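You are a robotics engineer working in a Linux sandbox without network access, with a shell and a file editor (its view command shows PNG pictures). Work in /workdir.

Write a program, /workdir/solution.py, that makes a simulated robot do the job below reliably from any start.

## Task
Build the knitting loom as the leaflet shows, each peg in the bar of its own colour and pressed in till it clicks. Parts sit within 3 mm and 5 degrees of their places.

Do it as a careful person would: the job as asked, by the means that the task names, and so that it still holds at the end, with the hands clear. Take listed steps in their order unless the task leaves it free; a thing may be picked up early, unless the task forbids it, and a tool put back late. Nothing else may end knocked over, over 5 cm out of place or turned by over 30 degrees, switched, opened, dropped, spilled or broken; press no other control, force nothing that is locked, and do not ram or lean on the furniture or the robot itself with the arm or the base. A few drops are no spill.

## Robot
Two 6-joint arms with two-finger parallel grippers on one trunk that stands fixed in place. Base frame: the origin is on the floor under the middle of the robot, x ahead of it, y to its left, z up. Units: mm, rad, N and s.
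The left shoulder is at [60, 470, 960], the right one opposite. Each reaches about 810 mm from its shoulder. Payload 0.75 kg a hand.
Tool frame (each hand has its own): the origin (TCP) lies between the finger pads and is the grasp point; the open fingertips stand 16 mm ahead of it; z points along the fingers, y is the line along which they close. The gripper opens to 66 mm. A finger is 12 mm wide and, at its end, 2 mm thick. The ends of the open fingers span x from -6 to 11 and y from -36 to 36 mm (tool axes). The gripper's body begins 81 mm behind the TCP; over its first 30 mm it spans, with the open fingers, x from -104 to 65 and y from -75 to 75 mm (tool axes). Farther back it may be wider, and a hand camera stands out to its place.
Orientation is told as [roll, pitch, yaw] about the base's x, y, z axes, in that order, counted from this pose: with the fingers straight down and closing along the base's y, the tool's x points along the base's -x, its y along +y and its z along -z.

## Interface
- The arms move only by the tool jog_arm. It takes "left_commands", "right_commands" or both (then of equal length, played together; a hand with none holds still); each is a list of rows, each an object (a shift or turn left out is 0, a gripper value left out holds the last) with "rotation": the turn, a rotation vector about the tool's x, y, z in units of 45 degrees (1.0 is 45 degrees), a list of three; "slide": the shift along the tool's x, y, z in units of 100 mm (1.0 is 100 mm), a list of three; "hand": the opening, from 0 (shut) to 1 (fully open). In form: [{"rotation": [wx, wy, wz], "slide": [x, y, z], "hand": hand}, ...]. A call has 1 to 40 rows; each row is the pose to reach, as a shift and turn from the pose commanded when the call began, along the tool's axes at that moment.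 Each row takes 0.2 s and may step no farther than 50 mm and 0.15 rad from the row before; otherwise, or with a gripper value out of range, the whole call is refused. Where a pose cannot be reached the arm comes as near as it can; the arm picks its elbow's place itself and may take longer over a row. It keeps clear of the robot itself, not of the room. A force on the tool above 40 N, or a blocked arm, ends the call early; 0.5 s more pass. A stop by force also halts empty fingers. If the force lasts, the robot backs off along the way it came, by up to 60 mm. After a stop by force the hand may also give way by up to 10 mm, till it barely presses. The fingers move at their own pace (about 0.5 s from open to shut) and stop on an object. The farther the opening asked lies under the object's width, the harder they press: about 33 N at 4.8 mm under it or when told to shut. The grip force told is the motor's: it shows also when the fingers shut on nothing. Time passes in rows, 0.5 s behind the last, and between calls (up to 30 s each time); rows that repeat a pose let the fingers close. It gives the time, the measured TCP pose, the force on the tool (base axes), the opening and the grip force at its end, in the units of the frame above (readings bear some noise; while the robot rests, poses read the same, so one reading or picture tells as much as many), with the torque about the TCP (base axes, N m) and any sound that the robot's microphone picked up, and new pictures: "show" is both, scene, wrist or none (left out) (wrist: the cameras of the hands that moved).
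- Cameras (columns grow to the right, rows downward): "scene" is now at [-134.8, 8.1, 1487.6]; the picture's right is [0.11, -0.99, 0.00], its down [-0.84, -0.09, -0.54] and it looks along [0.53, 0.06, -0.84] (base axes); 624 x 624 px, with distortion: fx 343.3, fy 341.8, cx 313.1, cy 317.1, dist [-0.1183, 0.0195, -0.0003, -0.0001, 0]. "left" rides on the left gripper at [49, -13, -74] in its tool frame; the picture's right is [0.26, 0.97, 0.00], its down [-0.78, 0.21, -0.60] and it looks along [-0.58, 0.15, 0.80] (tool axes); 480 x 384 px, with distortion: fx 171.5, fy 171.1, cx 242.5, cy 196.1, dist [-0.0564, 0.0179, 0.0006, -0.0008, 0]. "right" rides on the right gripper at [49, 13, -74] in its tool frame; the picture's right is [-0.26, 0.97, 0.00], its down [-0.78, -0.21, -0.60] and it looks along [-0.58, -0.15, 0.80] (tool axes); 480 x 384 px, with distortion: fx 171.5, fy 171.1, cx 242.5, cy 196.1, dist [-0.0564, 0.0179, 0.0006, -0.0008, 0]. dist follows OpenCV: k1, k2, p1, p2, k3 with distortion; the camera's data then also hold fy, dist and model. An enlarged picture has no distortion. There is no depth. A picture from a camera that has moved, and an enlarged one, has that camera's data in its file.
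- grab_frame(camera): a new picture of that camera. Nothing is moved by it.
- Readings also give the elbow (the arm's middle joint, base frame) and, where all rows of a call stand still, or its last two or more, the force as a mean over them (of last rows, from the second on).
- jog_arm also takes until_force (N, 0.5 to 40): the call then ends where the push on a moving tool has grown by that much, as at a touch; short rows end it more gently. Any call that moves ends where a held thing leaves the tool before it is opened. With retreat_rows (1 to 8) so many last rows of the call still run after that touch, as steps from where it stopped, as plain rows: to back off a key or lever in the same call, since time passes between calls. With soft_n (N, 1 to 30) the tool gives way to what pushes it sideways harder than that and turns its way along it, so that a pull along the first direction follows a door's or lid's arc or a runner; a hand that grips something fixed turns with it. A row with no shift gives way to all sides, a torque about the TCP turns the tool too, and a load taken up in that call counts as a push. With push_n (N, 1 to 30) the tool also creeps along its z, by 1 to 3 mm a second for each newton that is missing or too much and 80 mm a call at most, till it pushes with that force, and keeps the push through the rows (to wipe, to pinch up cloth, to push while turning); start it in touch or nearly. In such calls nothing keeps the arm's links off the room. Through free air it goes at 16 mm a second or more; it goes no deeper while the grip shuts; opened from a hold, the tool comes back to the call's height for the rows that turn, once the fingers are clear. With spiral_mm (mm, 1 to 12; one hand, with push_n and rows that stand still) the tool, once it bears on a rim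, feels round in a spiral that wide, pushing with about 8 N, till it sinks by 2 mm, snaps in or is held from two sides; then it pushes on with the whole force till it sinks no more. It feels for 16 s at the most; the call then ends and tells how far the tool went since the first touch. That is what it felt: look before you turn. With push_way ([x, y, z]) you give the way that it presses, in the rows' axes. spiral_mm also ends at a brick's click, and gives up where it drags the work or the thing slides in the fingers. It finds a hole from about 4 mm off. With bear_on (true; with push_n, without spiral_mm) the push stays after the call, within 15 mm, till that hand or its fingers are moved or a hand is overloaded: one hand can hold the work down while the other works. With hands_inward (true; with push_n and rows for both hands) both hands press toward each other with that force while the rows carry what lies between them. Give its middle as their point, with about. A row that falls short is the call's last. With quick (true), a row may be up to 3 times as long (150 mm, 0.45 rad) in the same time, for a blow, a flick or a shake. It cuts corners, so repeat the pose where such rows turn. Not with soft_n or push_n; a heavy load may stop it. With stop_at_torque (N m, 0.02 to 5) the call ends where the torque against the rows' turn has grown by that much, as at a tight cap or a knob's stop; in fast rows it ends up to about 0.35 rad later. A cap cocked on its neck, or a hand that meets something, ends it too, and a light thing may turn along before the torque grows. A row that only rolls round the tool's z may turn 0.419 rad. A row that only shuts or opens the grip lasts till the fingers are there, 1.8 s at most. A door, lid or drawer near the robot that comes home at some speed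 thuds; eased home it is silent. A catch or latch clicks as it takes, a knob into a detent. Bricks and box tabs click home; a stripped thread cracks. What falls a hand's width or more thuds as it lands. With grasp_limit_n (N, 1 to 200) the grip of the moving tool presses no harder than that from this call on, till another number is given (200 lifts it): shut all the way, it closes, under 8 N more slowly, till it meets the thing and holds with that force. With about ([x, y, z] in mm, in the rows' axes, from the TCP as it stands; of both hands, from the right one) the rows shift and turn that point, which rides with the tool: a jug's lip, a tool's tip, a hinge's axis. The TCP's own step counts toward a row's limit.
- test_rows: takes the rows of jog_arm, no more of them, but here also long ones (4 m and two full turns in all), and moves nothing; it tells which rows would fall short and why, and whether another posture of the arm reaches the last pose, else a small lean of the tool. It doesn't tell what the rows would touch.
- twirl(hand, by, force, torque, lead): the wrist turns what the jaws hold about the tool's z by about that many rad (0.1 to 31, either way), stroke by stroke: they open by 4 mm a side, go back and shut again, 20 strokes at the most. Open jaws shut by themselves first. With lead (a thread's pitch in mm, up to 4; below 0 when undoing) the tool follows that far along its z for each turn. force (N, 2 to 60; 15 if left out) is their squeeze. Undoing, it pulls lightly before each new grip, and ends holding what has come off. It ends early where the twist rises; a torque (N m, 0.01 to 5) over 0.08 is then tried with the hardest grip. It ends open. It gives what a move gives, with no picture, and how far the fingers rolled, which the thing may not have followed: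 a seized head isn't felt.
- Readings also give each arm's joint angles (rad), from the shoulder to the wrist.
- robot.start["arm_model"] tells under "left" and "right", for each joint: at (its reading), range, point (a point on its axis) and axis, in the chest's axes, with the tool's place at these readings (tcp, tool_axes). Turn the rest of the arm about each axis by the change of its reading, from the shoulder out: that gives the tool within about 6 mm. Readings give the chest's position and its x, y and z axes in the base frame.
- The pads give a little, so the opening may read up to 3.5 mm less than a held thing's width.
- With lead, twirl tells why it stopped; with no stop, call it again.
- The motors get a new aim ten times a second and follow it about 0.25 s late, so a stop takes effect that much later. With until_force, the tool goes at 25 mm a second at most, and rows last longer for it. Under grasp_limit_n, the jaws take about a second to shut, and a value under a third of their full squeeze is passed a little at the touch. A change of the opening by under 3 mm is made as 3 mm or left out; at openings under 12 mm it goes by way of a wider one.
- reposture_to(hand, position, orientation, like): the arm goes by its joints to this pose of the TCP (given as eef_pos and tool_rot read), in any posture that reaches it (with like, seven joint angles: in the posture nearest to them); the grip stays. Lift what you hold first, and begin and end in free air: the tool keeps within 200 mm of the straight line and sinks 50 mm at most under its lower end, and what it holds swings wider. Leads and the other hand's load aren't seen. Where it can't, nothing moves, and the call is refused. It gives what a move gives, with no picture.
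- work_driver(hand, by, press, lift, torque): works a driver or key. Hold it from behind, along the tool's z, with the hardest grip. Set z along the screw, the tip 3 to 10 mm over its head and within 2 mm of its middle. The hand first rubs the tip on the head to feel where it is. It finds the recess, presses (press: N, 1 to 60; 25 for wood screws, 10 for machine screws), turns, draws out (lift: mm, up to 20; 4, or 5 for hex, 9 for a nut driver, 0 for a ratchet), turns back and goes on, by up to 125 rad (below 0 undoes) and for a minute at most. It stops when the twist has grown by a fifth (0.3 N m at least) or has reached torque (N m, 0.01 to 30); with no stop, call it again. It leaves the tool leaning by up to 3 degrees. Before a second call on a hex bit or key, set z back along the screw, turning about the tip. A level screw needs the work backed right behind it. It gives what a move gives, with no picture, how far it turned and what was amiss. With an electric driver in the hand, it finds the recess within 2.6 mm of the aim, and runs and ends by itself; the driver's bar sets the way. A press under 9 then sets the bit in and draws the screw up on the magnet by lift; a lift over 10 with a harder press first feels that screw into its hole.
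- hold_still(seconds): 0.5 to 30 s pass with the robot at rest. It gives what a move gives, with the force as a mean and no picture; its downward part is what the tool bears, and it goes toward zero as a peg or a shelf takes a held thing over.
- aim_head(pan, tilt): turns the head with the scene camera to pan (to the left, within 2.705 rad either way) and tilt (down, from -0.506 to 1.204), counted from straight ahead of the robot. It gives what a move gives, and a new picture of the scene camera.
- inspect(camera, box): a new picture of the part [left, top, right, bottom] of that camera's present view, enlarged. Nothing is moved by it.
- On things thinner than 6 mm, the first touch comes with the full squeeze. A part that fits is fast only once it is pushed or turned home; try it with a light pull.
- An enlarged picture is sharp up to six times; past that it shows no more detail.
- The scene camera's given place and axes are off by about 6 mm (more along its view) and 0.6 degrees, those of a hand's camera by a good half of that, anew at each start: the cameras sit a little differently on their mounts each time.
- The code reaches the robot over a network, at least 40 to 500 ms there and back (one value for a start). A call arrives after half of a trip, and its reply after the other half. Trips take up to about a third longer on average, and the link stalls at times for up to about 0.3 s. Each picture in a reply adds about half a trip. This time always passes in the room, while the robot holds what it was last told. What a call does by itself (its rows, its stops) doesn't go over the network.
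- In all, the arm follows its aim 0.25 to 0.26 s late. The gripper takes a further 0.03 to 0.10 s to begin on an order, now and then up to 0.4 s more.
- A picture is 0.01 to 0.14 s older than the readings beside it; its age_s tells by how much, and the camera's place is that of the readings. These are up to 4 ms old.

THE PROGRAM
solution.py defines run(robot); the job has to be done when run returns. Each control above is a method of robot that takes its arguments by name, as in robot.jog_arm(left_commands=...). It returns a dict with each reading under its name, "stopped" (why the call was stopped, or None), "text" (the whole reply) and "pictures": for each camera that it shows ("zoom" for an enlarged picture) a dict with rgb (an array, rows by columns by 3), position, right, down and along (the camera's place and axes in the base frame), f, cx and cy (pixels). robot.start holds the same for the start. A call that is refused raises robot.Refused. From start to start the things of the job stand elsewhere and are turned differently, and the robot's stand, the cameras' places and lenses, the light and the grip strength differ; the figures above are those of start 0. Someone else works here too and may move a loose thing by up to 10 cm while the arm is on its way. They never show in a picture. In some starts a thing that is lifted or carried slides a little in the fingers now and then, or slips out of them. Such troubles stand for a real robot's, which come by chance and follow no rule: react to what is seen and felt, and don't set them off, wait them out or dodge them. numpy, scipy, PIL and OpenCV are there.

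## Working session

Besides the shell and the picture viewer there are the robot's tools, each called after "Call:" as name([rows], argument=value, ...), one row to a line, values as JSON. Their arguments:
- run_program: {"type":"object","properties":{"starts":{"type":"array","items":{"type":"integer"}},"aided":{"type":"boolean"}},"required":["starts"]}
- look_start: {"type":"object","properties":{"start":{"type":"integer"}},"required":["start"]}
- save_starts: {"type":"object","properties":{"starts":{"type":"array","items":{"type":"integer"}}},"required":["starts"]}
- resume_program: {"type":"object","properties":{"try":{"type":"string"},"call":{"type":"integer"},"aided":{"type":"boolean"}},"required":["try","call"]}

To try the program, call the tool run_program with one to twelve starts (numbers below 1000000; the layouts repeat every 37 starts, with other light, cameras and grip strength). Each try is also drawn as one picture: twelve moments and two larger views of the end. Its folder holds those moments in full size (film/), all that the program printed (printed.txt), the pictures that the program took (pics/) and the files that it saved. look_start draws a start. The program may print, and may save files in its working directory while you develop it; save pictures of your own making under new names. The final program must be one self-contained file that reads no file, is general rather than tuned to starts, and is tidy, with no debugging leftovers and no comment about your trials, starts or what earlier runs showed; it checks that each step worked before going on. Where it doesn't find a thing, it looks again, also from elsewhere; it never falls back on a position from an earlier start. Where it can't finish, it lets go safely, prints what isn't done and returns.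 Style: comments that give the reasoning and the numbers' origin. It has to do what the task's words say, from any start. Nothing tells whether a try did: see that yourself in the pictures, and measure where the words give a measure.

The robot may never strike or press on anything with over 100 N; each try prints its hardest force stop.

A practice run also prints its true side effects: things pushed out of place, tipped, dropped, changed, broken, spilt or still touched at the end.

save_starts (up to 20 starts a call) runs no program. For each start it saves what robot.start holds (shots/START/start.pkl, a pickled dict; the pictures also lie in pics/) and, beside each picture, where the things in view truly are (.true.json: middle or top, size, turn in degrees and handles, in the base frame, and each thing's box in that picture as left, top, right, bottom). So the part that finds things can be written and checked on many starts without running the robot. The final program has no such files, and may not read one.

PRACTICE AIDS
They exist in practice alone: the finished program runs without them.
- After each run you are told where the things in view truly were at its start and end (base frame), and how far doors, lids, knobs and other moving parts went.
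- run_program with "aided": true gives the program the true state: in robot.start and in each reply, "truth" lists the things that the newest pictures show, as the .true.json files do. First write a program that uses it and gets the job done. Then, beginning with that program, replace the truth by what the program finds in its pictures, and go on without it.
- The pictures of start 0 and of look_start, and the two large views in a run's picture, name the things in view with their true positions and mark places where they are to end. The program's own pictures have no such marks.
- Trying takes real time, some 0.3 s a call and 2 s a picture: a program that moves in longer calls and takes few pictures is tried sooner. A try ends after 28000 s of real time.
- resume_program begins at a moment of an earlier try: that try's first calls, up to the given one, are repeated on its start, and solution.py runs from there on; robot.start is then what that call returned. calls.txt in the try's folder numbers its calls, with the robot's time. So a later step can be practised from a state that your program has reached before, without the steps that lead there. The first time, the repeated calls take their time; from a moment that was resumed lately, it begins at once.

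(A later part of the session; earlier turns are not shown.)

View /workdir/m.png

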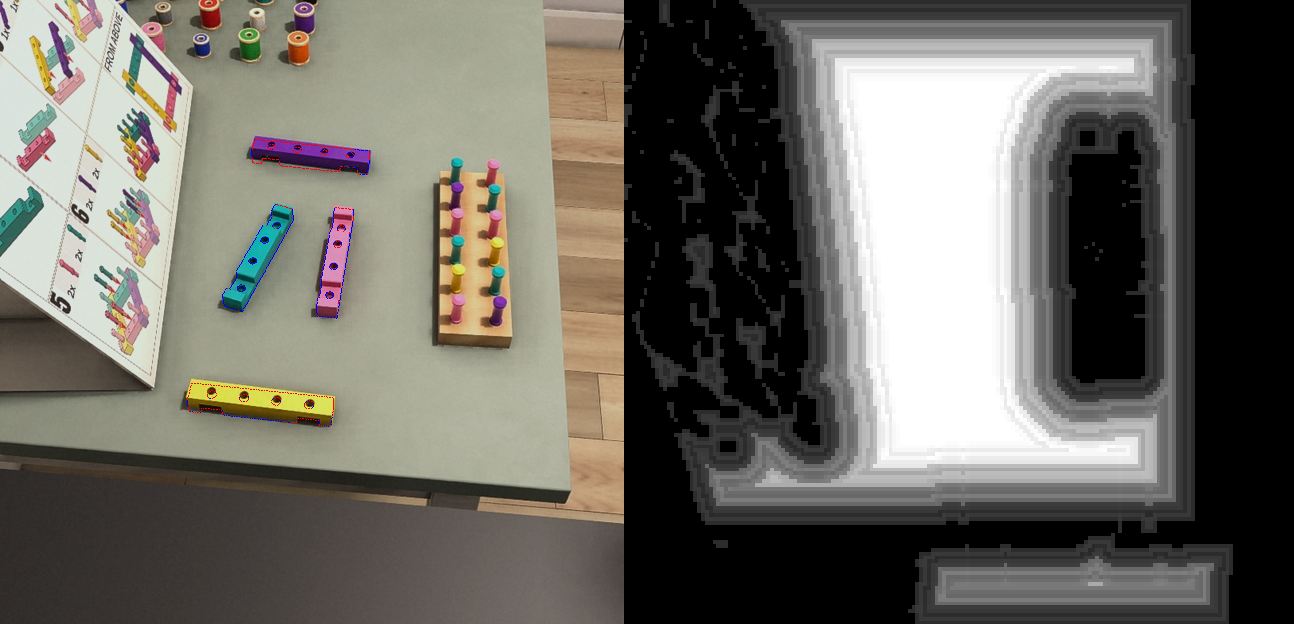

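```bash
cd /workdir; ls; wc -l src/*; cat src/a_geom.py src/b_shapes.py
```

```text
build.sh
cat0.sh
dbg.py
e1.py
kin0.py
lib0.py
m.png
m2.png
mont.py
pics
plot.py
prog.py
runs
shots
solution.py
src
start0
t1.pkl
t1.py
t2.py
t3.py
t4.py
t5.py
t6.py
t7.py
t8.py
t9.py
tab.py
vis0.py
x1.py
   91 src/a_geom.py
  227 src/b_shapes.py
  230 src/c_vision.py
  224 src/d_hand.py
  177 src/e_bench.py
  949 total
"""Builds the knitting loom: four notched bars joined to a square, then twelve pegs.

The arms are soft and their readings are off by millimetres and degrees, so nothing is
done blind: the outlines of the known shapes are fitted to the hand camera's pictures,
which gives the held part and its goal in one frame, and the hand is corrected until
they agree. Lengths are in mm, angles in rad, poses are 4 x 4 matrices.
"""
import cv2
import numpy as np

# ---------------------------------------------------------------- geometry

TABLE = 740.0                       # height of the table top
UP = np.array([0.0, 0.0, 1.0])
FINGERS_DOWN = np.diag([-1.0, 1.0, -1.0])   # the tool's axes at roll = pitch = yaw = 0


def turn(vector):
    """Rotation matrix of a rotation vector."""
    return cv2.Rodrigues(np.asarray(vector, float))[0]


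def turn_vector(R):
    """Rotation vector of a rotation matrix (exact for the smallest turns too)."""
    sine = np.array([R[2, 1] - R[1, 2], R[0, 2] - R[2, 0], R[1, 0] - R[0, 1]]) / 2
    size, cosine = np.linalg.norm(sine), (np.trace(R[:3, :3]) - 1) / 2
    if cosine < -0.9:
        return cv2.Rodrigues(np.ascontiguousarray(R[:3, :3]))[0].ravel()
    return sine * np.arctan2(size, cosine) / max(size, 1e-12)


def pose(R=np.eye(3), p=(0, 0, 0)):
    T = np.eye(4)
    T[:3, :3], T[:3, 3] = R, p
    return T


def shift(*p):
    return pose(p=np.ravel(p))


def flat(x, y, yaw):
    """Pose of a thing that lies on the table."""
    return pose(turn(UP * yaw), (x, y, TABLE))


def inverse(T):
    return np.linalg.inv(T)


def apply(T, points):
    return np.asarray(points, float) @ T[:3, :3].T + T[:3, 3]


def nudged(T, change):
    """T shifted by change[:3] and turned about its own origin by change[3:] (base axes)."""
    return pose(turn(change[3:]) @ T[:3, :3], T[:3, 3] + change[:3])


def difference(A, B):
    """The change that nudges B onto A."""
    return np.r_[A[:3, 3] - B[:3, 3], turn_vector(A[:3, :3] @ B[:3, :3].T)]


def unit(v):
    return v / np.maximum(np.linalg.norm(v, axis=-1, keepdims=True), 1e-12)


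def dot(a, b):
    return (a * b).sum(-1)


def heading(v):
    return np.arctan2(v[1], v[0])


def wrap(angle, period=2 * np.pi):
    return (angle + period / 2) % period - period / 2


def from_axes(axes, position):
    """Pose from three axes that were rounded, squared up again."""
    u, _, vt = np.linalg.svd(np.array(axes, float).T)
    return pose(u @ vt, position)


def tool_turn(yaw, tilt):
    """Fingers pointing down, then swung out towards yaw by tilt; the camera hangs low."""
    return turn(UP * yaw) @ turn([0, -tilt, 0]) @ FINGERS_DOWN


# ---------------------------------------------------------------- shapes
# Sizes were measured in enlarged hand-camera pictures. Each shape tells which lines of
# sight it blocks, and lists points of its outline as seen from an eye: rows of
# [point, tangent, outward direction, is the rim of a hole].

TEAL, PINK, YELLOW, PURPLE, WOOD, DARK = range(1, 7)
NAMES = {TEAL: "teal", PINK: "pink", YELLOW: "yellow", PURPLE: "purple"}
BAR_LENGTH, BAR_WIDTH, BAR_HEIGHT = 132.0, 20.0, 18.0
HOLES = (-45.0, -15.0, 15.0, 45.0)  # along a bar; the outer two lie in the notches
SPAN = 90.0                         # between the notches, and so between parallel bars
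RACK_LENGTH, RACK_WIDTH, RACK_HEIGHT = 214.0, 68.0, 20.0
SLOTS = [(36.0 * (i - 2.5), y) for y in (19.0, -19.0) for i in range(6)]
PIN, PEG_LENGTH = 14.0, 47.4        # a peg's origin is the tip of its pin
PAD = np.array([3.0, 0.0, 9.0])     # the middle of the fingertips' pads, in the tool's frame


def passes_through(normals, limits, eye, points):
    """Which lines from the eye to the points cross the solid normals @ p <= limits."""
    rate, room = (points - eye) @ normals.T, limits - normals @ eye
    at = room / np.where(abs(rate) < 1e-9, 1e-9, rate)
    enter = np.where(rate <= -1e-9, at, 0).max(1)
    leave = np.where(rate > -1e-9, at, 1).min(1)
    return np.maximum(enter, 0) < np.minimum(leave, 1)


def signed_distance(beyond):
    """From how far a point lies beyond a solid's faces in each direction; below 0 inside."""
    return np.linalg.norm(np.maximum(beyond, 0), axis=-1) + np.minimum(beyond.max(-1), 0)


class Prism:
    """A side profile (x, z), drawn out across y, with holes from above."""

    def __init__(self, colour, profile, width, blocks, holes=(), spacing=1.5):
        self.colour, half = colour, width / 2
        self.blocks = [(np.array([x0, -half, z0]), np.array([x1, half, z1]))
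                       for x0, x1, z0, z1 in blocks]
        corners = np.array([(x, 0, z) for x, z in profile], float)
        following = np.roll(corners, -1, 0)
        self.centre = (corners.min(0) + corners.max(0)) / 2
        self.radius = np.hypot(np.linalg.norm(corners - self.centre, axis=1).max(), half)
        across = np.array([0.0, 1.0, 0.0])
        normals = np.cross(across, unit(following - corners))
        normals *= np.sign(np.cross(following, corners)[:, 1].sum())    # point them outward
        creases = []                # start, end and the normals of the two faces
        for i, (a, b) in enumerate(zip(corners, following)):
            creases += [(a + s * half * across, b + s * half * across, normals[i], s * across)
                        for s in (-1, 1)]
            if dot(normals[i - 1], b - a) < 0:
                creases.append((a - half * across, a + half * across, normals[i - 1], normals[i]))
        rows = []
        for a, b, first, second in creases:
            count = int(max(1, np.linalg.norm(b - a) // spacing))
            rows += [np.r_[a + (b - a) * (j + 0.5) / count, unit(b - a), first, second]
                     for j in range(count)]
        self.creases = np.array(rows)
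        ring = [np.array([np.cos(a), np.sin(a), 0]) for a in np.arange(20) * np.pi / 10]
        self.rims = np.array([np.r_[hole + 4.15 * u, np.cross(UP, u), -u, 1]
                              for hole in holes for u in ring]).reshape(-1, 10)

    def blocks_sight(self, eye, points):
        faces = np.r_[np.eye(3), -np.eye(3)]
        return np.any([passes_through(faces, np.r_[high, -low] - 0.15, eye, points)
                       for low, high in self.blocks], 0)

    def outline(self, eye):
        point, tangent, first, second = np.split(self.creases, 4, 1)
        edge = (dot(eye - point, first) > 0) != (dot(eye - point, second) > 0)
        return np.r_[np.c_[point, tangent, first + second, 0 * point[:, 0]][edge], self.rims]

    def distance(self, points):
        return np.min([signed_distance(np.maximum(low - points, points - high))
                       for low, high in self.blocks], 0)


def bar_shape(colour):
    """Teal and pink lie with their notches up, yellow and purple with them down."""
    end, top, floor, half, chamfer = BAR_LENGTH / 2, BAR_HEIGHT, BAR_HEIGHT / 2, 10.5, 1.0
    profile = [(-end, 0), (end, 0), (end, top)]
    for x in (SPAN / 2, -SPAN / 2):
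        profile += [(x + half + chamfer, top), (x + half, top - chamfer), (x + half, floor),
                    (x - half, floor), (x - half, top - chamfer), (x - half - chamfer, top)]
    profile.append((-end, top))
    inner, outer = SPAN / 2 - half - chamfer / 2, SPAN / 2 + half + chamfer / 2
    blocks = [(-end, end, 0, floor), (-end, -outer, 0, top), (-inner, inner, 0, top),
              (outer, end, 0, top)]
    holes = [np.array([x, 0, top]) for x in HOLES]
    if colour in (YELLOW, PURPLE):
        profile = [(x, top - z) for x, z in profile]
        blocks = [(x0, x1, top - z1, top - z0) for x0, x1, z0, z1 in blocks]
    else:
        holes[0][2] = holes[3][2] = floor
    return Prism(colour, profile, BAR_WIDTH, blocks, holes)


def rack_shape():
    end, top = RACK_LENGTH / 2, RACK_HEIGHT
    return Prism(WOOD, [(-end, 0), (end, 0), (end, top), (-end, top)], RACK_WIDTH,
                 [(-end, end, 0, top)], [np.array([x, y, top]) for x, y in SLOTS], 3.0)


class PegShape:
    """Pin, collar, shaft and head, as (height, radius) turned about z."""
    PROFILE = np.array([(0, 2.4), (1.6, 3.7), (PIN, 3.7), (PIN, 5.9), (16.6, 5.9), (17.5, 4.9),
                        (40, 4.9), (42.2, 6.5), (45, 6.5), (PEG_LENGTH, 4.1)])
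    centre, radius = UP * PEG_LENGTH / 2, PEG_LENGTH / 2 + 1

    def __init__(self, colour):
        self.colour = colour
        cones = np.c_[self.PROFILE[:-1], self.PROFILE[1:]]
        self.cones = cones[cones[:, 2] > cones[:, 0]]

    def blocks_sight(self, eye, points):
        z0, r0, z1, r1 = self.cones.T
        ray, slope = points - eye, (r1 - r0) / (z1 - z0)
        rise = np.where(abs(ray[:, 2:]) < 1e-9, 1e-9, ray[:, 2:])
        ends = (z0 + 0.02 - eye[2]) / rise, (z1 - 0.02 - eye[2]) / rise
        low, high = np.maximum(np.minimum(*ends), 0), np.minimum(np.maximum(*ends), 1)
        # Along a ray, distance from the axis squared less radius squared is a parabola.
        start, growth = r0 - 0.1 + slope * (eye[2] - z0), slope * rise
        a = dot(ray[:, :2], ray[:, :2])[:, None] - growth ** 2
        b = (ray[:, :2] @ eye[:2])[:, None] - start * growth
        c = eye[:2] @ eye[:2] - start ** 2
        vertex = np.clip(-b / np.where(abs(a) < 1e-9, 1e-9, a), low, high)
        least = np.min([a * t * t + 2 * b * t + c for t in (low, high, vertex)], 0)
        return ((low < high) & (least < 0)).any(1)

    def outline(self, eye):
        angles = np.arange(36) * np.pi / 18
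        out = np.c_[np.cos(angles), np.sin(angles), 0 * angles]
        steps = unit(np.diff(np.r_[[(0, 0)], self.PROFILE, [(PEG_LENGTH, 0)]], axis=0))
        normals = out * steps[:, :1, None] - UP * steps[:, 1:, None]
        point = out * self.PROFILE[:, 1:, None] + UP * self.PROFILE[:, :1, None]
        edge = (dot(eye - point, normals[:-1]) > 0) != (dot(eye - point, normals[1:]) > 0)
        rows = [np.concatenate([point, np.broadcast_to(np.cross(UP, out), point.shape),
                                normals[:-1] + normals[1:]], 2)[edge]]
        for z0, r0, z1, r1 in self.cones:
            grazing = (r0 + (r1 - r0) / (z1 - z0) * (eye[2] - z0)) / max(np.hypot(*eye[:2]), 1e-6)
            if abs(grazing) < 1:
                count = int(np.ceil((z1 - z0) / 0.8))
                t = (np.arange(count)[:, None] + 0.5) / count
                for angle in heading(eye) + np.arccos(grazing) * np.array([-1, 1]):
                    u = np.array([np.cos(angle), np.sin(angle), 0])
                    line = u * (r1 - r0) + UP * (z1 - z0)
                    rows.append(np.c_[u * r0 + UP * z0 + line * t, 0 * t + unit(line), 0 * t + u])
        rows = np.vstack(rows)
        return np.c_[rows, np.zeros(len(rows))]

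    def distance(self, points):
        """Signed, to a cylinder as wide as the head."""
        return signed_distance(np.stack([np.hypot(points[..., 0], points[..., 1]) - 6.5,
                                         abs(points[..., 2] - PEG_LENGTH / 2) - PEG_LENGTH / 2], -1))


class FingerShape:
    """The two wedge-shaped fingers in the tool's frame, at a given opening."""
    colour, centre, radius = DARK, np.zeros(3), 150.0
    TIP, BACK, FRONT, THICK = 16.0, -1.8, 7.6, 3.4      # the tip's z, its x from-to, its y
    BACK_SLOPE, FRONT_SLOPE, INNER_SLOPE, OUTER_SLOPE = 0.37, 0.21, 0.11, 0.41

    def __init__(self, opening):
        self.half = opening / 2

    def section(self, s):
        """x from-to and outer y of a finger, s behind its tip."""
        return (self.BACK - self.BACK_SLOPE * s, self.FRONT + self.FRONT_SLOPE * s,
                self.half + self.THICK + self.OUTER_SLOPE * s)

    def blocks_sight(self, eye, points):
        wedge = np.array([(0, 0, 1), (0, -1, 0), (-1, 0, self.BACK_SLOPE),
                          (1, 0, self.FRONT_SLOPE), (0, 1, self.OUTER_SLOPE)])
        back, front, outer = self.section(self.TIP)
        root = np.r_[np.eye(3), -np.eye(3)]     # the bulge where a finger is mounted
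        solids = ((wedge, np.array([self.TIP, -self.half, -back, front, outer]) - 0.2),
                  (root, np.array([29, self.half + 31, -43, 35, -self.half - 3, 90])))
        return np.any([passes_through(faces * (1, s, 1), limits, eye, points)
                       for faces, limits in solids for s in (-1, 1)], 0)

    def surface(self):
        """Points on the fingers, the camera and the gripper's body, to test for room."""
        points = []
        for s in np.arange(0, 81, 4):
            back, front, outer = self.section(s)
            inner = self.half + self.INNER_SLOPE * s
            points += [(x, sign * y, self.TIP - s) for x in np.linspace(back, front, 4)
                       for y in np.linspace(inner, outer, 4) for sign in (-1, 1)]
        points += [(x, y, -81) for x in np.linspace(-104, 65, 15) for y in np.linspace(-75, 75, 13)]
        return np.array(points + [(x, y, -70) for x in (40, 50, 60) for y in range(-30, 31, 10)])

    def outline(self, eye):
        (back, front, outer), (back2, front2, outer2) = self.section(0), self.section(20)
        inner, z = self.half, self.TIP
        lines = np.array([
            [(back, inner, z), (front, inner, z), (0, -1, 1)],
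            [(back, inner, z), (back2, inner + 20 * self.INNER_SLOPE, z - 20), (0, -1, 0)],
            [(front, outer, z), (front2, outer2, z - 20), (1, 0, 1)]])
        return np.array([np.r_[a + (b - a) * t, unit(b - a), out, 0]
                         for a, b, out in np.r_[lines, lines * (1, -1, 1)]
                         for t in np.linspace(0.12, 0.88, 12)])


class Part:
    """A shape at a pose. After a fit, seen counts the points of its outline that should
    show, and support is the share of them that was found."""

    def __init__(self, shape, T):
        self.shape, self.colour, self.T = shape, shape and shape.colour, T
        self.seen, self.support = 0, 0.0
        self.host = None            # the part that it stands in or is joined to

    @property
    def root(self):
        return self.host.root if self.host else self

    @property
    def middle(self):
        return apply(self.T, self.shape.centre)

    @property
    def name(self):
        kind = "peg" if isinstance(self.shape, PegShape) else "bar"
        return f"{NAMES[self.colour]} {kind}" if self.colour in NAMES else "rack"

    def distance(self, points):
        return self.shape.distance(apply(inverse(self.T), points))
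```

```bash
cd /workdir; cat src/c_vision.py
```

```text
# ---------------------------------------------------------------- vision

def classify(image):
    """A colour label for each pixel; the table's greyish green stays 0."""
    hsv = cv2.cvtColor(cv2.GaussianBlur(image, (0, 0), 0.6) / 255, cv2.COLOR_RGB2HSV)
    hue, saturation, value = cv2.split(hsv)
    chroma = saturation * value
    labels = np.zeros(hue.shape, np.uint8)
    labels[(value < 0.3) & (chroma < 0.13)] = DARK
    for label, low, high, least_saturation, least_chroma in (
            (WOOD, 15, 48, 0.25, 0.12), (TEAL, 155, 205, 0.35, 0.1), (PINK, 308, 363, 0.2, 0.15),
            (YELLOW, 41, 68, 0.5, 0.2), (PURPLE, 245, 305, 0.35, 0.1)):
        labels[((hue - low) % 360 < high - low) & (saturation > least_saturation)
               & (chroma > least_chroma)] = label
    return labels


class View:
    """One picture with its lens; T is the camera's pose, as reported until it is set."""

    def __init__(self, picture, gain=1.0):
        self.image = (picture["rgb"] * gain).astype(np.float32)
        self.labels = classify(self.image)
        self.size = np.array(self.labels.shape[::-1])
        self.focal = np.array([picture["f"], picture.get("fy", picture["f"])])
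        self.middle = np.array([picture["cx"], picture["cy"]])
        self.distortion = picture.get("dist", np.zeros(5))
        self.T = from_axes([picture["right"], picture["down"], picture["along"]],
                           picture["position"])

    def project(self, points):
        """Pixels of points in the base frame; what is behind the camera lands outside."""
        local = apply(inverse(self.T), points)
        x, y = (local[..., i] / np.maximum(local[..., 2], 1e-3) for i in (0, 1))
        k1, k2, p1, p2 = self.distortion[:4]
        r2 = np.minimum(x * x + y * y, 4.0)
        k = 1 + k1 * r2 + k2 * r2 * r2
        bent = np.stack([x * k + 2 * p1 * x * y + p2 * (r2 + 2 * x * x),
                         y * k + 2 * p2 * x * y + p1 * (r2 + 2 * y * y)], -1)
        return np.where(local[..., 2:] > 20, bent * self.focal + self.middle, -1e3)

    def labels_at(self, pixels):
        """Outside the picture counts as DARK: hidden, like what is behind the robot."""
        return cv2.remap(self.labels, np.clip(pixels, -1e3, 1e4).astype(np.float32), None,
                         cv2.INTER_NEAREST, borderValue=DARK)


def white_balance(view):
    """Gains that give the table one standard colour, whatever the light and the camera."""
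    pixels = view.project(np.array([[(x, y, TABLE) for x in range(290, 680, 15)
                                     for y in range(-90, 220, 15)]]))
    column, row = pixels[view.labels_at(pixels) != DARK].round().astype(int).T
    if len(row) < 50:
        return np.ones(3)
    return np.array([160, 160, 140]) / np.median(view.image[row, column], 0)


def hidden_by(part, eye, points):
    centre, rays = apply(part.T, part.shape.centre) - eye, unit(points - eye)
    near = centre @ centre - (rays @ centre) ** 2 < part.shape.radius ** 2
    hidden = np.zeros(len(points), bool)
    if near.any():
        back = inverse(part.T)
        hidden[near] = part.shape.blocks_sight(apply(back, eye), apply(back, points[near]))
    return hidden


def find_edges(view, parts, screens, reach):
    """Seeks each visible point of the parts' outlines up to reach pixels across the outline.

    Gives the part's index, the point in its frame, the pixel found, the normal in the
    picture and whether an edge was found. Screens only hide things."""
    eye, rows = view.T[:3, 3], []
    for i, part in enumerate(parts):
        edge = part.shape.outline(apply(inverse(part.T), eye))
        R = part.T[:3, :3]
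        rows.append(np.c_[edge[:, :3], apply(part.T, edge[:, :3]), edge[:, 3:6] @ R.T,
                          edge[:, 6:9] @ R.T, edge[:, 9], np.full((len(edge), 2), (i, part.colour))])
    rows = np.vstack(rows)
    pixel = view.project(rows[:, 3:6])
    rows = rows[((pixel > 3) & (pixel < view.size - 4)).all(1) & ((rows[:, 12] == 0) | (reach <= 4))]
    local, point, tangent, out = np.split(rows[:, :12], 4, 1)
    rim, index, colour = rows[:, 12] > 0, rows[:, 13].astype(int), rows[:, 14]
    side = unit(np.cross(point - eye, tangent))
    side *= np.sign(dot(side, out))[:, None]
    # An outline does not show against a thing of the same colour just behind it.
    beside = point + side * np.linalg.norm(point - eye, axis=1)[:, None] * 1.5 / view.focal[0]
    keep = np.ones(len(rows), bool)
    for other in list(parts) + list(screens):
        keep[keep] = ~hidden_by(other, eye, point[keep])
        alike = keep & ~rim & (colour == other.colour)
        keep[alike] = ~hidden_by(other, eye, eye + 3 * (beside[alike] - eye))
    local, point, tangent, side, rim, index, colour = (
        a[keep] for a in (local, point, tangent, side, rim, index, colour))
    pixel = view.project(point)
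    if not keep.any():
        return index, local, pixel, pixel, rim
    normal = unit(view.project(point + 0.1 * tangent) - pixel)[:, ::-1] * (1, -1)
    normal *= np.sign(dot(normal, view.project(point + 0.1 * side) - pixel))[:, None]

    # Half-pixel samples across the outline, with 5 pixels to spare at both ends.
    offsets = np.arange(-reach - 5, reach + 5.1, 0.5)
    grid = (pixel[:, None] + offsets[:, None] * normal[:, None]).astype(np.float32)
    shades = cv2.remap(view.image, grid, None, cv2.INTER_CUBIC, borderMode=cv2.BORDER_REPLICATE)
    labels, offsets = view.labels_at(grid), offsets[10:-10]
    change = shades[:, 11:-9] - shades[:, 9:-11]
    light = change.mean(2)
    # Shadows change the light and not the hue, so hue weighs more; a hole is only darker.
    strength = np.where(rim[:, None], 1.7 * np.maximum(-light, 0),
                        np.sqrt(((change - light[..., None]) ** 2).sum(2) + 0.3 * light ** 2))
    own = labels == colour[:, None]
    inside = own[:, 7:-13] | own[:, 4:-16] | own[:, :-20]
    outside = rim[:, None] | ~own[:, 14:-6]
    peak = np.zeros_like(inside)
    peak[:, 1:-1] = (strength[:, 1:-1] >= strength[:, :-2]) & (strength[:, 1:-1] > strength[:, 2:])
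    score = (inside & outside & peak & (strength > 10)) * strength / (1 + (1.5 * offsets / reach) ** 2)
    row, best = np.arange(len(score)), np.clip(score.argmax(1), 1, len(offsets) - 2)
    before, at, after = (strength[row, best + k] for k in (-1, 0, 1))
    offset = offsets[best] + 0.25 * (before - after) / np.minimum(before - 2 * at + after, -1e-6)
    found = score[row, best] > 0
    offset *= found
    # Where a finger begins just beyond the edge, it may be the finger's own.
    stride = 0.1 / dot(normal, view.project(point + 0.1 * side) - pixel)
    keep = np.ones(len(point), bool)
    for screen in screens:
        keep &= ~hidden_by(screen, eye, point + side * (stride * (offset + 2))[:, None])
    return tuple(a[keep] for a in (index, local, pixel + offset[:, None] * normal, normal, found))


class Freedom:
    """Lets parts move together in a fit: along and about the axes of a frame that rides
    with the first of them, each with the spread that is to be expected (0: not at all)."""

    def __init__(self, members, spread, frame=None):
        self.members, self.spread, self.moved = members, np.array(spread, float), np.zeros(6)
        self.anchor = np.eye(4) if frame is None else inverse(members[0].T) @ frame

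    def slopes(self, points, gradients):
        frame = self.members[0].T @ self.anchor
        R, arms = frame[:3, :3], points - frame[:3, 3]
        return np.c_[gradients @ R, np.cross(arms, gradients) @ R] * self.spread

    def move(self, step):
        self.moved += step
        frame, step = self.members[0].T @ self.anchor, step * self.spread
        change = frame @ pose(turn(step[3:]), step[:3]) @ inverse(frame)
        for member in self.members:
            member.T = change @ member.T


def fit(view, parts, freedoms, reaches, screens=()):
    """Moves the parts till their outlines lie on the picture's edges, from coarse to fine."""
    for reach in reaches:
        index, local, pixel, normal, found = find_edges(view, parts, screens, reach)
        member = [np.array([part in freedom.members for part in parts])[index, None]
                  for freedom in freedoms]
        for softening in (2.0, 1.4, 1.0, None):
            T = np.array([part.T for part in parts])[index]
            points = np.einsum("nij,nj->ni", T[:, :3, :3], local) + T[:, :3, 3]
            shown = view.project(points)
            miss = dot(shown - pixel, normal)
            if softening is None:
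                break
            gradients = np.stack([dot(view.project(points + 0.01 * axis) - shown, normal) * 100
                                  for axis in np.eye(3)], 1)
            J = np.hstack([f.slopes(points, gradients) * m for f, m in zip(freedoms, member)])
            # Far misses are other edges and count little. Neighbouring points err alike,
            # so each is trusted a third as much as its scatter alone would say.
            scatter = max(0.25, reach / 6) * softening
            weight = found / (1 + (miss / scatter) ** 2) / (3 * scatter) ** 2
            step = -np.linalg.solve(J.T @ (J * weight[:, None]) + np.eye(J.shape[1]),
                                    J.T @ (weight * miss) + np.concatenate([f.moved for f in freedoms]))
            for freedom, piece in zip(freedoms, step.reshape(-1, 6)):
                freedom.move(piece)
    # A bar that has slid lengthwise still fits along its sides, so support is taken in the
    # direction of the picture where it is worst. A fit means within 1 pixel or 0.35 mm.
    fits = found & (abs(miss) < np.maximum(1.0, 0.35 * np.linalg.norm(gradients, axis=1)))
    for i, part in enumerate(parts):
        shown, good = normal[index == i], normal[(index == i) & fits]
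        part.seen = len(shown)
        part.support = np.linalg.eigvals(np.linalg.solve(shown.T @ shown + np.eye(2),
                                                         good.T @ good + 0.5 * np.eye(2))).real.min()


def rectangle(length, width, T=np.eye(4)):
    def beyond(u, v):
        local = apply(inverse(T), np.dstack([u, v, 0 * u]))
        return np.maximum(abs(local[..., 0]) - length / 2, abs(local[..., 1]) - width / 2)
    return beyond


def discs(centres, radius):
    return lambda u, v: np.min([np.hypot(u - x, v - y) for x, y in centres], 0) - radius


def search(view, layers, size, centre, radius, yaw=0.0):
    """Likeliest poses, within a quarter turn of yaw, of a thing on the table.

    Each layer is (colours, height, distance from a figure, gap): laid onto the plane at that
    height, the picture should show the colours in the figure and others from gap beyond
    it, which allows for side faces and camera error. What is hidden counts nothing."""
    cell = 2.0

    def grid(half):
        steps = np.arange(-(half // cell), half // cell + 1) * cell
        return np.meshgrid(steps, steps)

    (x, y), (u, v) = grid(radius + size / 2), grid(size / 2 + 25)
    yaws = yaw + np.arange(-30, 30) * np.pi / 60
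    scores = np.zeros((len(yaws),) + x.shape, np.float32)
    for colours, height, figure, gap in layers:
        labels = view.labels_at(view.project(np.dstack([x + centre[0], y + centre[1], 0 * x + height])))
        own = np.isin(labels, colours).astype(np.float32)
        other = (labels != DARK) - own
        for score, a in zip(scores, yaws):
            beyond = figure(u * np.cos(a) + v * np.sin(a), v * np.cos(a) - u * np.sin(a))
            core, ring = beyond < 0, (beyond > gap) & (beyond < gap + 12)
            core, ring = core / core.sum(), ring / ring.sum()
            score += (cv2.filter2D(own, -1, core - ring, borderType=cv2.BORDER_CONSTANT)
                      - 0.5 * cv2.filter2D(other, -1, core, borderType=cv2.BORDER_CONSTANT))
    best, way = scores.max(0), scores.argmax(0)
    best[np.hypot(x, y) > radius] = 0
    poses = []
    while len(poses) < 3 and best.max() > 0.15:
        at = np.unravel_index(best.argmax(), best.shape)
        poses.append(flat(x[at] + centre[0], y[at] + centre[1], yaws[way[at]]))
        best[np.hypot(x - x[at], y - y[at]) < 30] = 0
    return poses
```

```bash
cd /workdir; cat src/d_hand.py
```

```text
# ---------------------------------------------------------------- one arm

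FULL_OPENING = 66.0
JOINTS = [0, 1, 3, 4, 5, 6]         # the arm is told as seven joints; the third is fixed
STIFFNESS = np.array([60.0, 260.0, 380.0, 11.0, 180.0, 10.0])    # N m / rad, from pressing
WRIST = (0.0, 0.0, -200.0)          # the wrist's middle in the tool's frame
UPPER_ARM, FOREARM = 306.0, 300.0
STRETCH = 592.0                     # shoulder to wrist, at the most; the elbow is straight at 606


class Trouble(Exception):
    """A step did not go as it should."""


class Arm:
    """The arm's kinematics, from the model that the robot gives."""

    def __init__(self, start, side):
        model = start["arm_model"][side]
        chest = from_axes(start["chest axes"], start["chest position"])
        self.zero = np.array(model["at"])[JOINTS]
        self.points = apply(chest, np.array(model["point"])[JOINTS])
        self.axes = unit(np.array(model["axis"])[JOINTS]) @ chest[:3, :3].T
        self.tool = chest @ from_axes(model["tool_axes"], model["tcp"])
        self.shoulder = self.points[1]

    def forward(self, angles):
        """The tool's pose and its Jacobian."""
        T, points, axes = np.eye(4), [], []
        for point, axis, angle in zip(self.points, self.axes, angles - self.zero):
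            points.append(apply(T, point))
            axes.append(T[:3, :3] @ axis)
            R = turn(axis * angle)
            T = T @ pose(R, point - R @ point)
        T = T @ self.tool
        return T, np.c_[np.cross(axes, T[:3, 3] - points), axes].T

    def solve(self, T, angles):
        """Joint angles for a pose, near the given ones."""
        scale = np.repeat([1.0, 200.0], 3)
        for _ in range(40):
            reached, J = self.forward(angles)
            miss, J = difference(T, reached) * scale, J * scale[:, None]
            if np.linalg.norm(miss) < 0.01:
                break
            step = np.linalg.solve(J.T @ J + 0.5 * np.eye(6), J.T @ miss)
            angles = angles + step * min(1, 0.3 / abs(step).max())
        return angles

    def strain(self, T):
        """How awkward a pose is. With the elbow or the wrist nearly straight, small errors
        swing the joints widely; the tool's roll ends half a turn from straight ahead."""
        line = apply(T, WRIST) - self.shoulder
        span, out = np.linalg.norm(line), unit(line * (1, 1, 0))
        if span > STRETCH or abs(self.roll(T)) > 2.0:
            return np.inf
        pitch = np.arcsin(line[2] / span) - np.arccos(
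            (FOREARM ** 2 + span ** 2 - UPPER_ARM ** 2) / (2 * FOREARM * span))
        bend = np.arccos(T[:3, 2] @ (out * np.cos(pitch) + UP * np.sin(pitch)))
        return (max(span - 500, 0) / 40) ** 2 + (max(0.45 - bend, 0) / 0.15) ** 2

    def roll(self, T):
        """The tool's heading, counted from the arm's own."""
        return wrap(heading(np.cross(T[:3, 1], UP)) - heading(T[:3, 3] - self.shoulder))

    def drawn_in(self, T):
        """The pose, shifted towards the shoulder as far as is needed to reach it."""
        line = apply(T, WRIST) - self.shoulder
        excess = np.hypot(*line[:2]) - np.sqrt(STRETCH ** 2 - line[2] ** 2)
        return shift(-max(excess, 0) * unit(line * (1, 1, 0))) @ T


class Hand:
    """Keeps three poses of the tool apart: the command, the reading and the true one."""

    def __init__(self, robot, side):
        self.robot, self.side, self.arm = robot, side, Arm(robot.start, side)
        self.note(robot.start)
        self.command, self.order = self.reading.copy(), FULL_OPENING
        self.error = np.zeros(6)    # from the reading to the true pose, found in pictures
        self.lag = np.zeros(6)      # from the reading to the command, after coming down
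        self.told_camera = inverse(self.reading) @ View(robot.start["pictures"][side]).T
        self.camera, self.gain = self.told_camera.copy(), np.ones(3)
        self.slack = 0.04           # the shoulder's lag going down less that going up
        self.held, self.grip = None, None       # a part, and its pose in the tool's frame

    @property
    def pose(self):
        return nudged(self.reading, self.error)

    def note(self, reply):
        roll, pitch, yaw = reply[self.side + "_tool_rot"]
        self.reading = pose(turn([0, 0, yaw]) @ turn([0, pitch, 0]) @ turn([roll, 0, 0])
                            @ FINGERS_DOWN, reply[self.side + "_eef_pos"])
        self.angles = np.array(reply[self.side + "_joint angles"])[JOINTS]
        self.force = np.array(reply[self.side + "_contact_force"])
        self.opening = reply[self.side + "_width"]

    def fingers(self):
        return Part(FingerShape(self.opening), self.pose)

    def look(self, points=None):
        """A picture of the hand's camera; with points, enlarged to just hold them."""
        if points is None:
            reply, name = self.robot.grab_frame(camera=self.side), self.side
        else:
            wide = View(self.robot.start["pictures"][self.side])
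            wide.T = self.pose @ self.camera
            box = box_around(wide, points)
            reply, name = self.robot.inspect(camera=self.side, box=box), "zoom"
        view = View(reply["pictures"][name], self.gain)
        self.reading = view.T @ inverse(self.told_camera)   # steadier than the pose told
        view.T = self.pose @ self.camera
        return view

    def find_fingers(self):
        """The camera sits some mm off its told place; the fingertips show by how much."""
        view, fingers = self.look(), self.fingers()
        fit(view, [fingers], [Freedom([fingers], [5, 5, 5, 0, 0, 0])], (16, 12, 8, 4, 3, 2))
        if fingers.support < 0.6:
            return False
        self.camera, self.gain = inverse(fingers.T) @ view.T, self.gain * white_balance(view)
        return True

    def send(self, commands, opening=None, speed=30.0, may_stop=False):
        """Plays straight lines through the commands, speed mm a row; gives what was heard."""
        self.order = self.order if opening is None else opening
        poses, last, heard = [], self.command, ""
        for command in commands:
            change = difference(command, last)
            count = int(max(np.linalg.norm(change[:3]) / speed, np.linalg.norm(change[3:]) / 0.12)) + 1
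            poses += [nudged(last, change * (i + 1) / count) for i in range(count)]
            last = command
        for first in range(0, len(poses), 40):
            rows, back = [], inverse(self.command)
            for T in poses[first:first + 40]:
                rows.append({"slide": ((back @ T)[:3, 3] / 100).tolist(),
                             "rotation": (turn_vector(back @ T).round(7) / (np.pi / 4)).tolist(),
                             "hand": self.order / FULL_OPENING})
            reply = self.robot.jog_arm(**{self.side + "_commands": rows})
            self.note(reply)
            heard += str(reply.get("heard", ""))
            self.command = self.reading.copy() if reply["stopped"] else T
            if reply["stopped"] and not may_stop:
                raise Trouble(reply["stopped"])
            if reply["stopped"]:
                break
        return heard

    def set_opening(self, opening):
        self.send([self.command] * 4, opening)

    def command_for(self, T):
        return nudged(nudged(T, -self.error), self.lag)

    def strain(self, T):
        return self.arm.strain(self.command_for(T))

    def with_joints(self, command, *change):
        """The command with the aims of its first joints changed."""
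        change = np.pad(change, (0, 6 - len(change)))
        return self.arm.forward(self.arm.solve(command, self.angles) + change)[0]

    def shoulder_lag(self):
        return (self.arm.solve(self.command, self.angles) - self.arm.solve(self.reading, self.angles))[1]

    def travel(self, *poses, opening=None):
        """Through free air. The aim lies higher by the shoulder's slack, so that the hand
        never sags under these poses, and a wide turn goes by way of straight ahead."""
        commands, last = [], self.command
        for T in poses:
            command = self.command_for(T)
            reach = (command[:3, 3] - self.arm.shoulder) * (1, 1, 0)
            command = self.arm.drawn_in(shift(self.slack * np.linalg.norm(reach) * UP) @ command)
            if abs(self.arm.roll(command) - self.arm.roll(last)) > 2.0:
                middle = (command[:3, 3] + last[:3, 3]) / 2
                commands.append(self.arm.drawn_in(
                    pose(tool_turn(heading(middle - self.arm.shoulder), 0.2), middle)))
            commands.append(command)
            last = command
        self.send(commands, opening)

    def come_down_to(self, T, straight=0.0):
        """Friction leaves each joint trailing its aim. Backing each of the big ones off by
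        more than its slack first (some 45 mm up and 8 aside) makes that lag repeat to about
        0.4 mm. The first and last straight mm of the way are plumb."""
        command = self.command_for(T)
        top = shift(straight * UP) @ command
        away = apply(self.with_joints(top, 0.014, -self.slack - 0.02, -0.035), WRIST) - apply(top, WRIST)
        way = [shift(share * away) @ top for share in (1, 1, 1, 0.7, 0.45, 0.25, 0.12, 0.04, 0)]
        if straight:
            way += [shift(z * UP) @ command for z in np.linspace(straight, 0, int(straight // 4) + 2)[1:]]
        if self.pose[2, 3] < T[2, 3] + straight / 2:
            way.insert(0, shift(straight * UP) @ self.with_joints(self.command, 0, -self.slack))
        self.send(way, speed=25.0)

    def lower(self, distance):
        self.send([shift(-distance * UP) @ self.command], speed=3.0)

    def rise(self, height):
        """Straight up. The shoulder's slack is taken up first: while it sticks, the wrist
        alone would follow and drag the fingers several mm sideways."""
        going_down, taut = self.shoulder_lag(), self.with_joints(self.command, 0, -self.slack)
        self.send([taut] + [shift(z * UP) @ taut for z in (3, 7, 12, 18) if z < height]
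                  + [self.arm.drawn_in(shift(height * UP) @ taut)], speed=20.0)
        self.slack += np.clip(going_down - self.shoulder_lag() - self.slack, -0.01, 0.01) / 2

    def press(self, command, force, point):
        """Presses straight down at point: each joint's aim is set ahead by its share of the
        load. Merely aiming lower would push outward just as hard."""
        load = np.r_[-force * UP, np.cross(point - self.pose[:3, 3], -force * UP)]
        loaded = self.with_joints(command, *(load @ self.arm.forward(self.angles)[1] / 1000 / STIFFNESS))
        return self.send([loaded] * 3, speed=4.0, may_stop=True)


def box_around(view, points, margin=8):
    """A box of the picture's own shape around these points, enlarging six times at most."""
    pixels = np.clip(view.project(np.array(points)), 0, view.size)
    low, high = pixels.min(0) - margin, pixels.max(0) + margin
    size = view.size * np.clip(((high - low) / view.size).max(), 1 / 6, 1)
    corner = np.clip((low + high - size) / 2, 0, view.size - size)
    return np.r_[corner, corner + size].round().astype(int).tolist()
```

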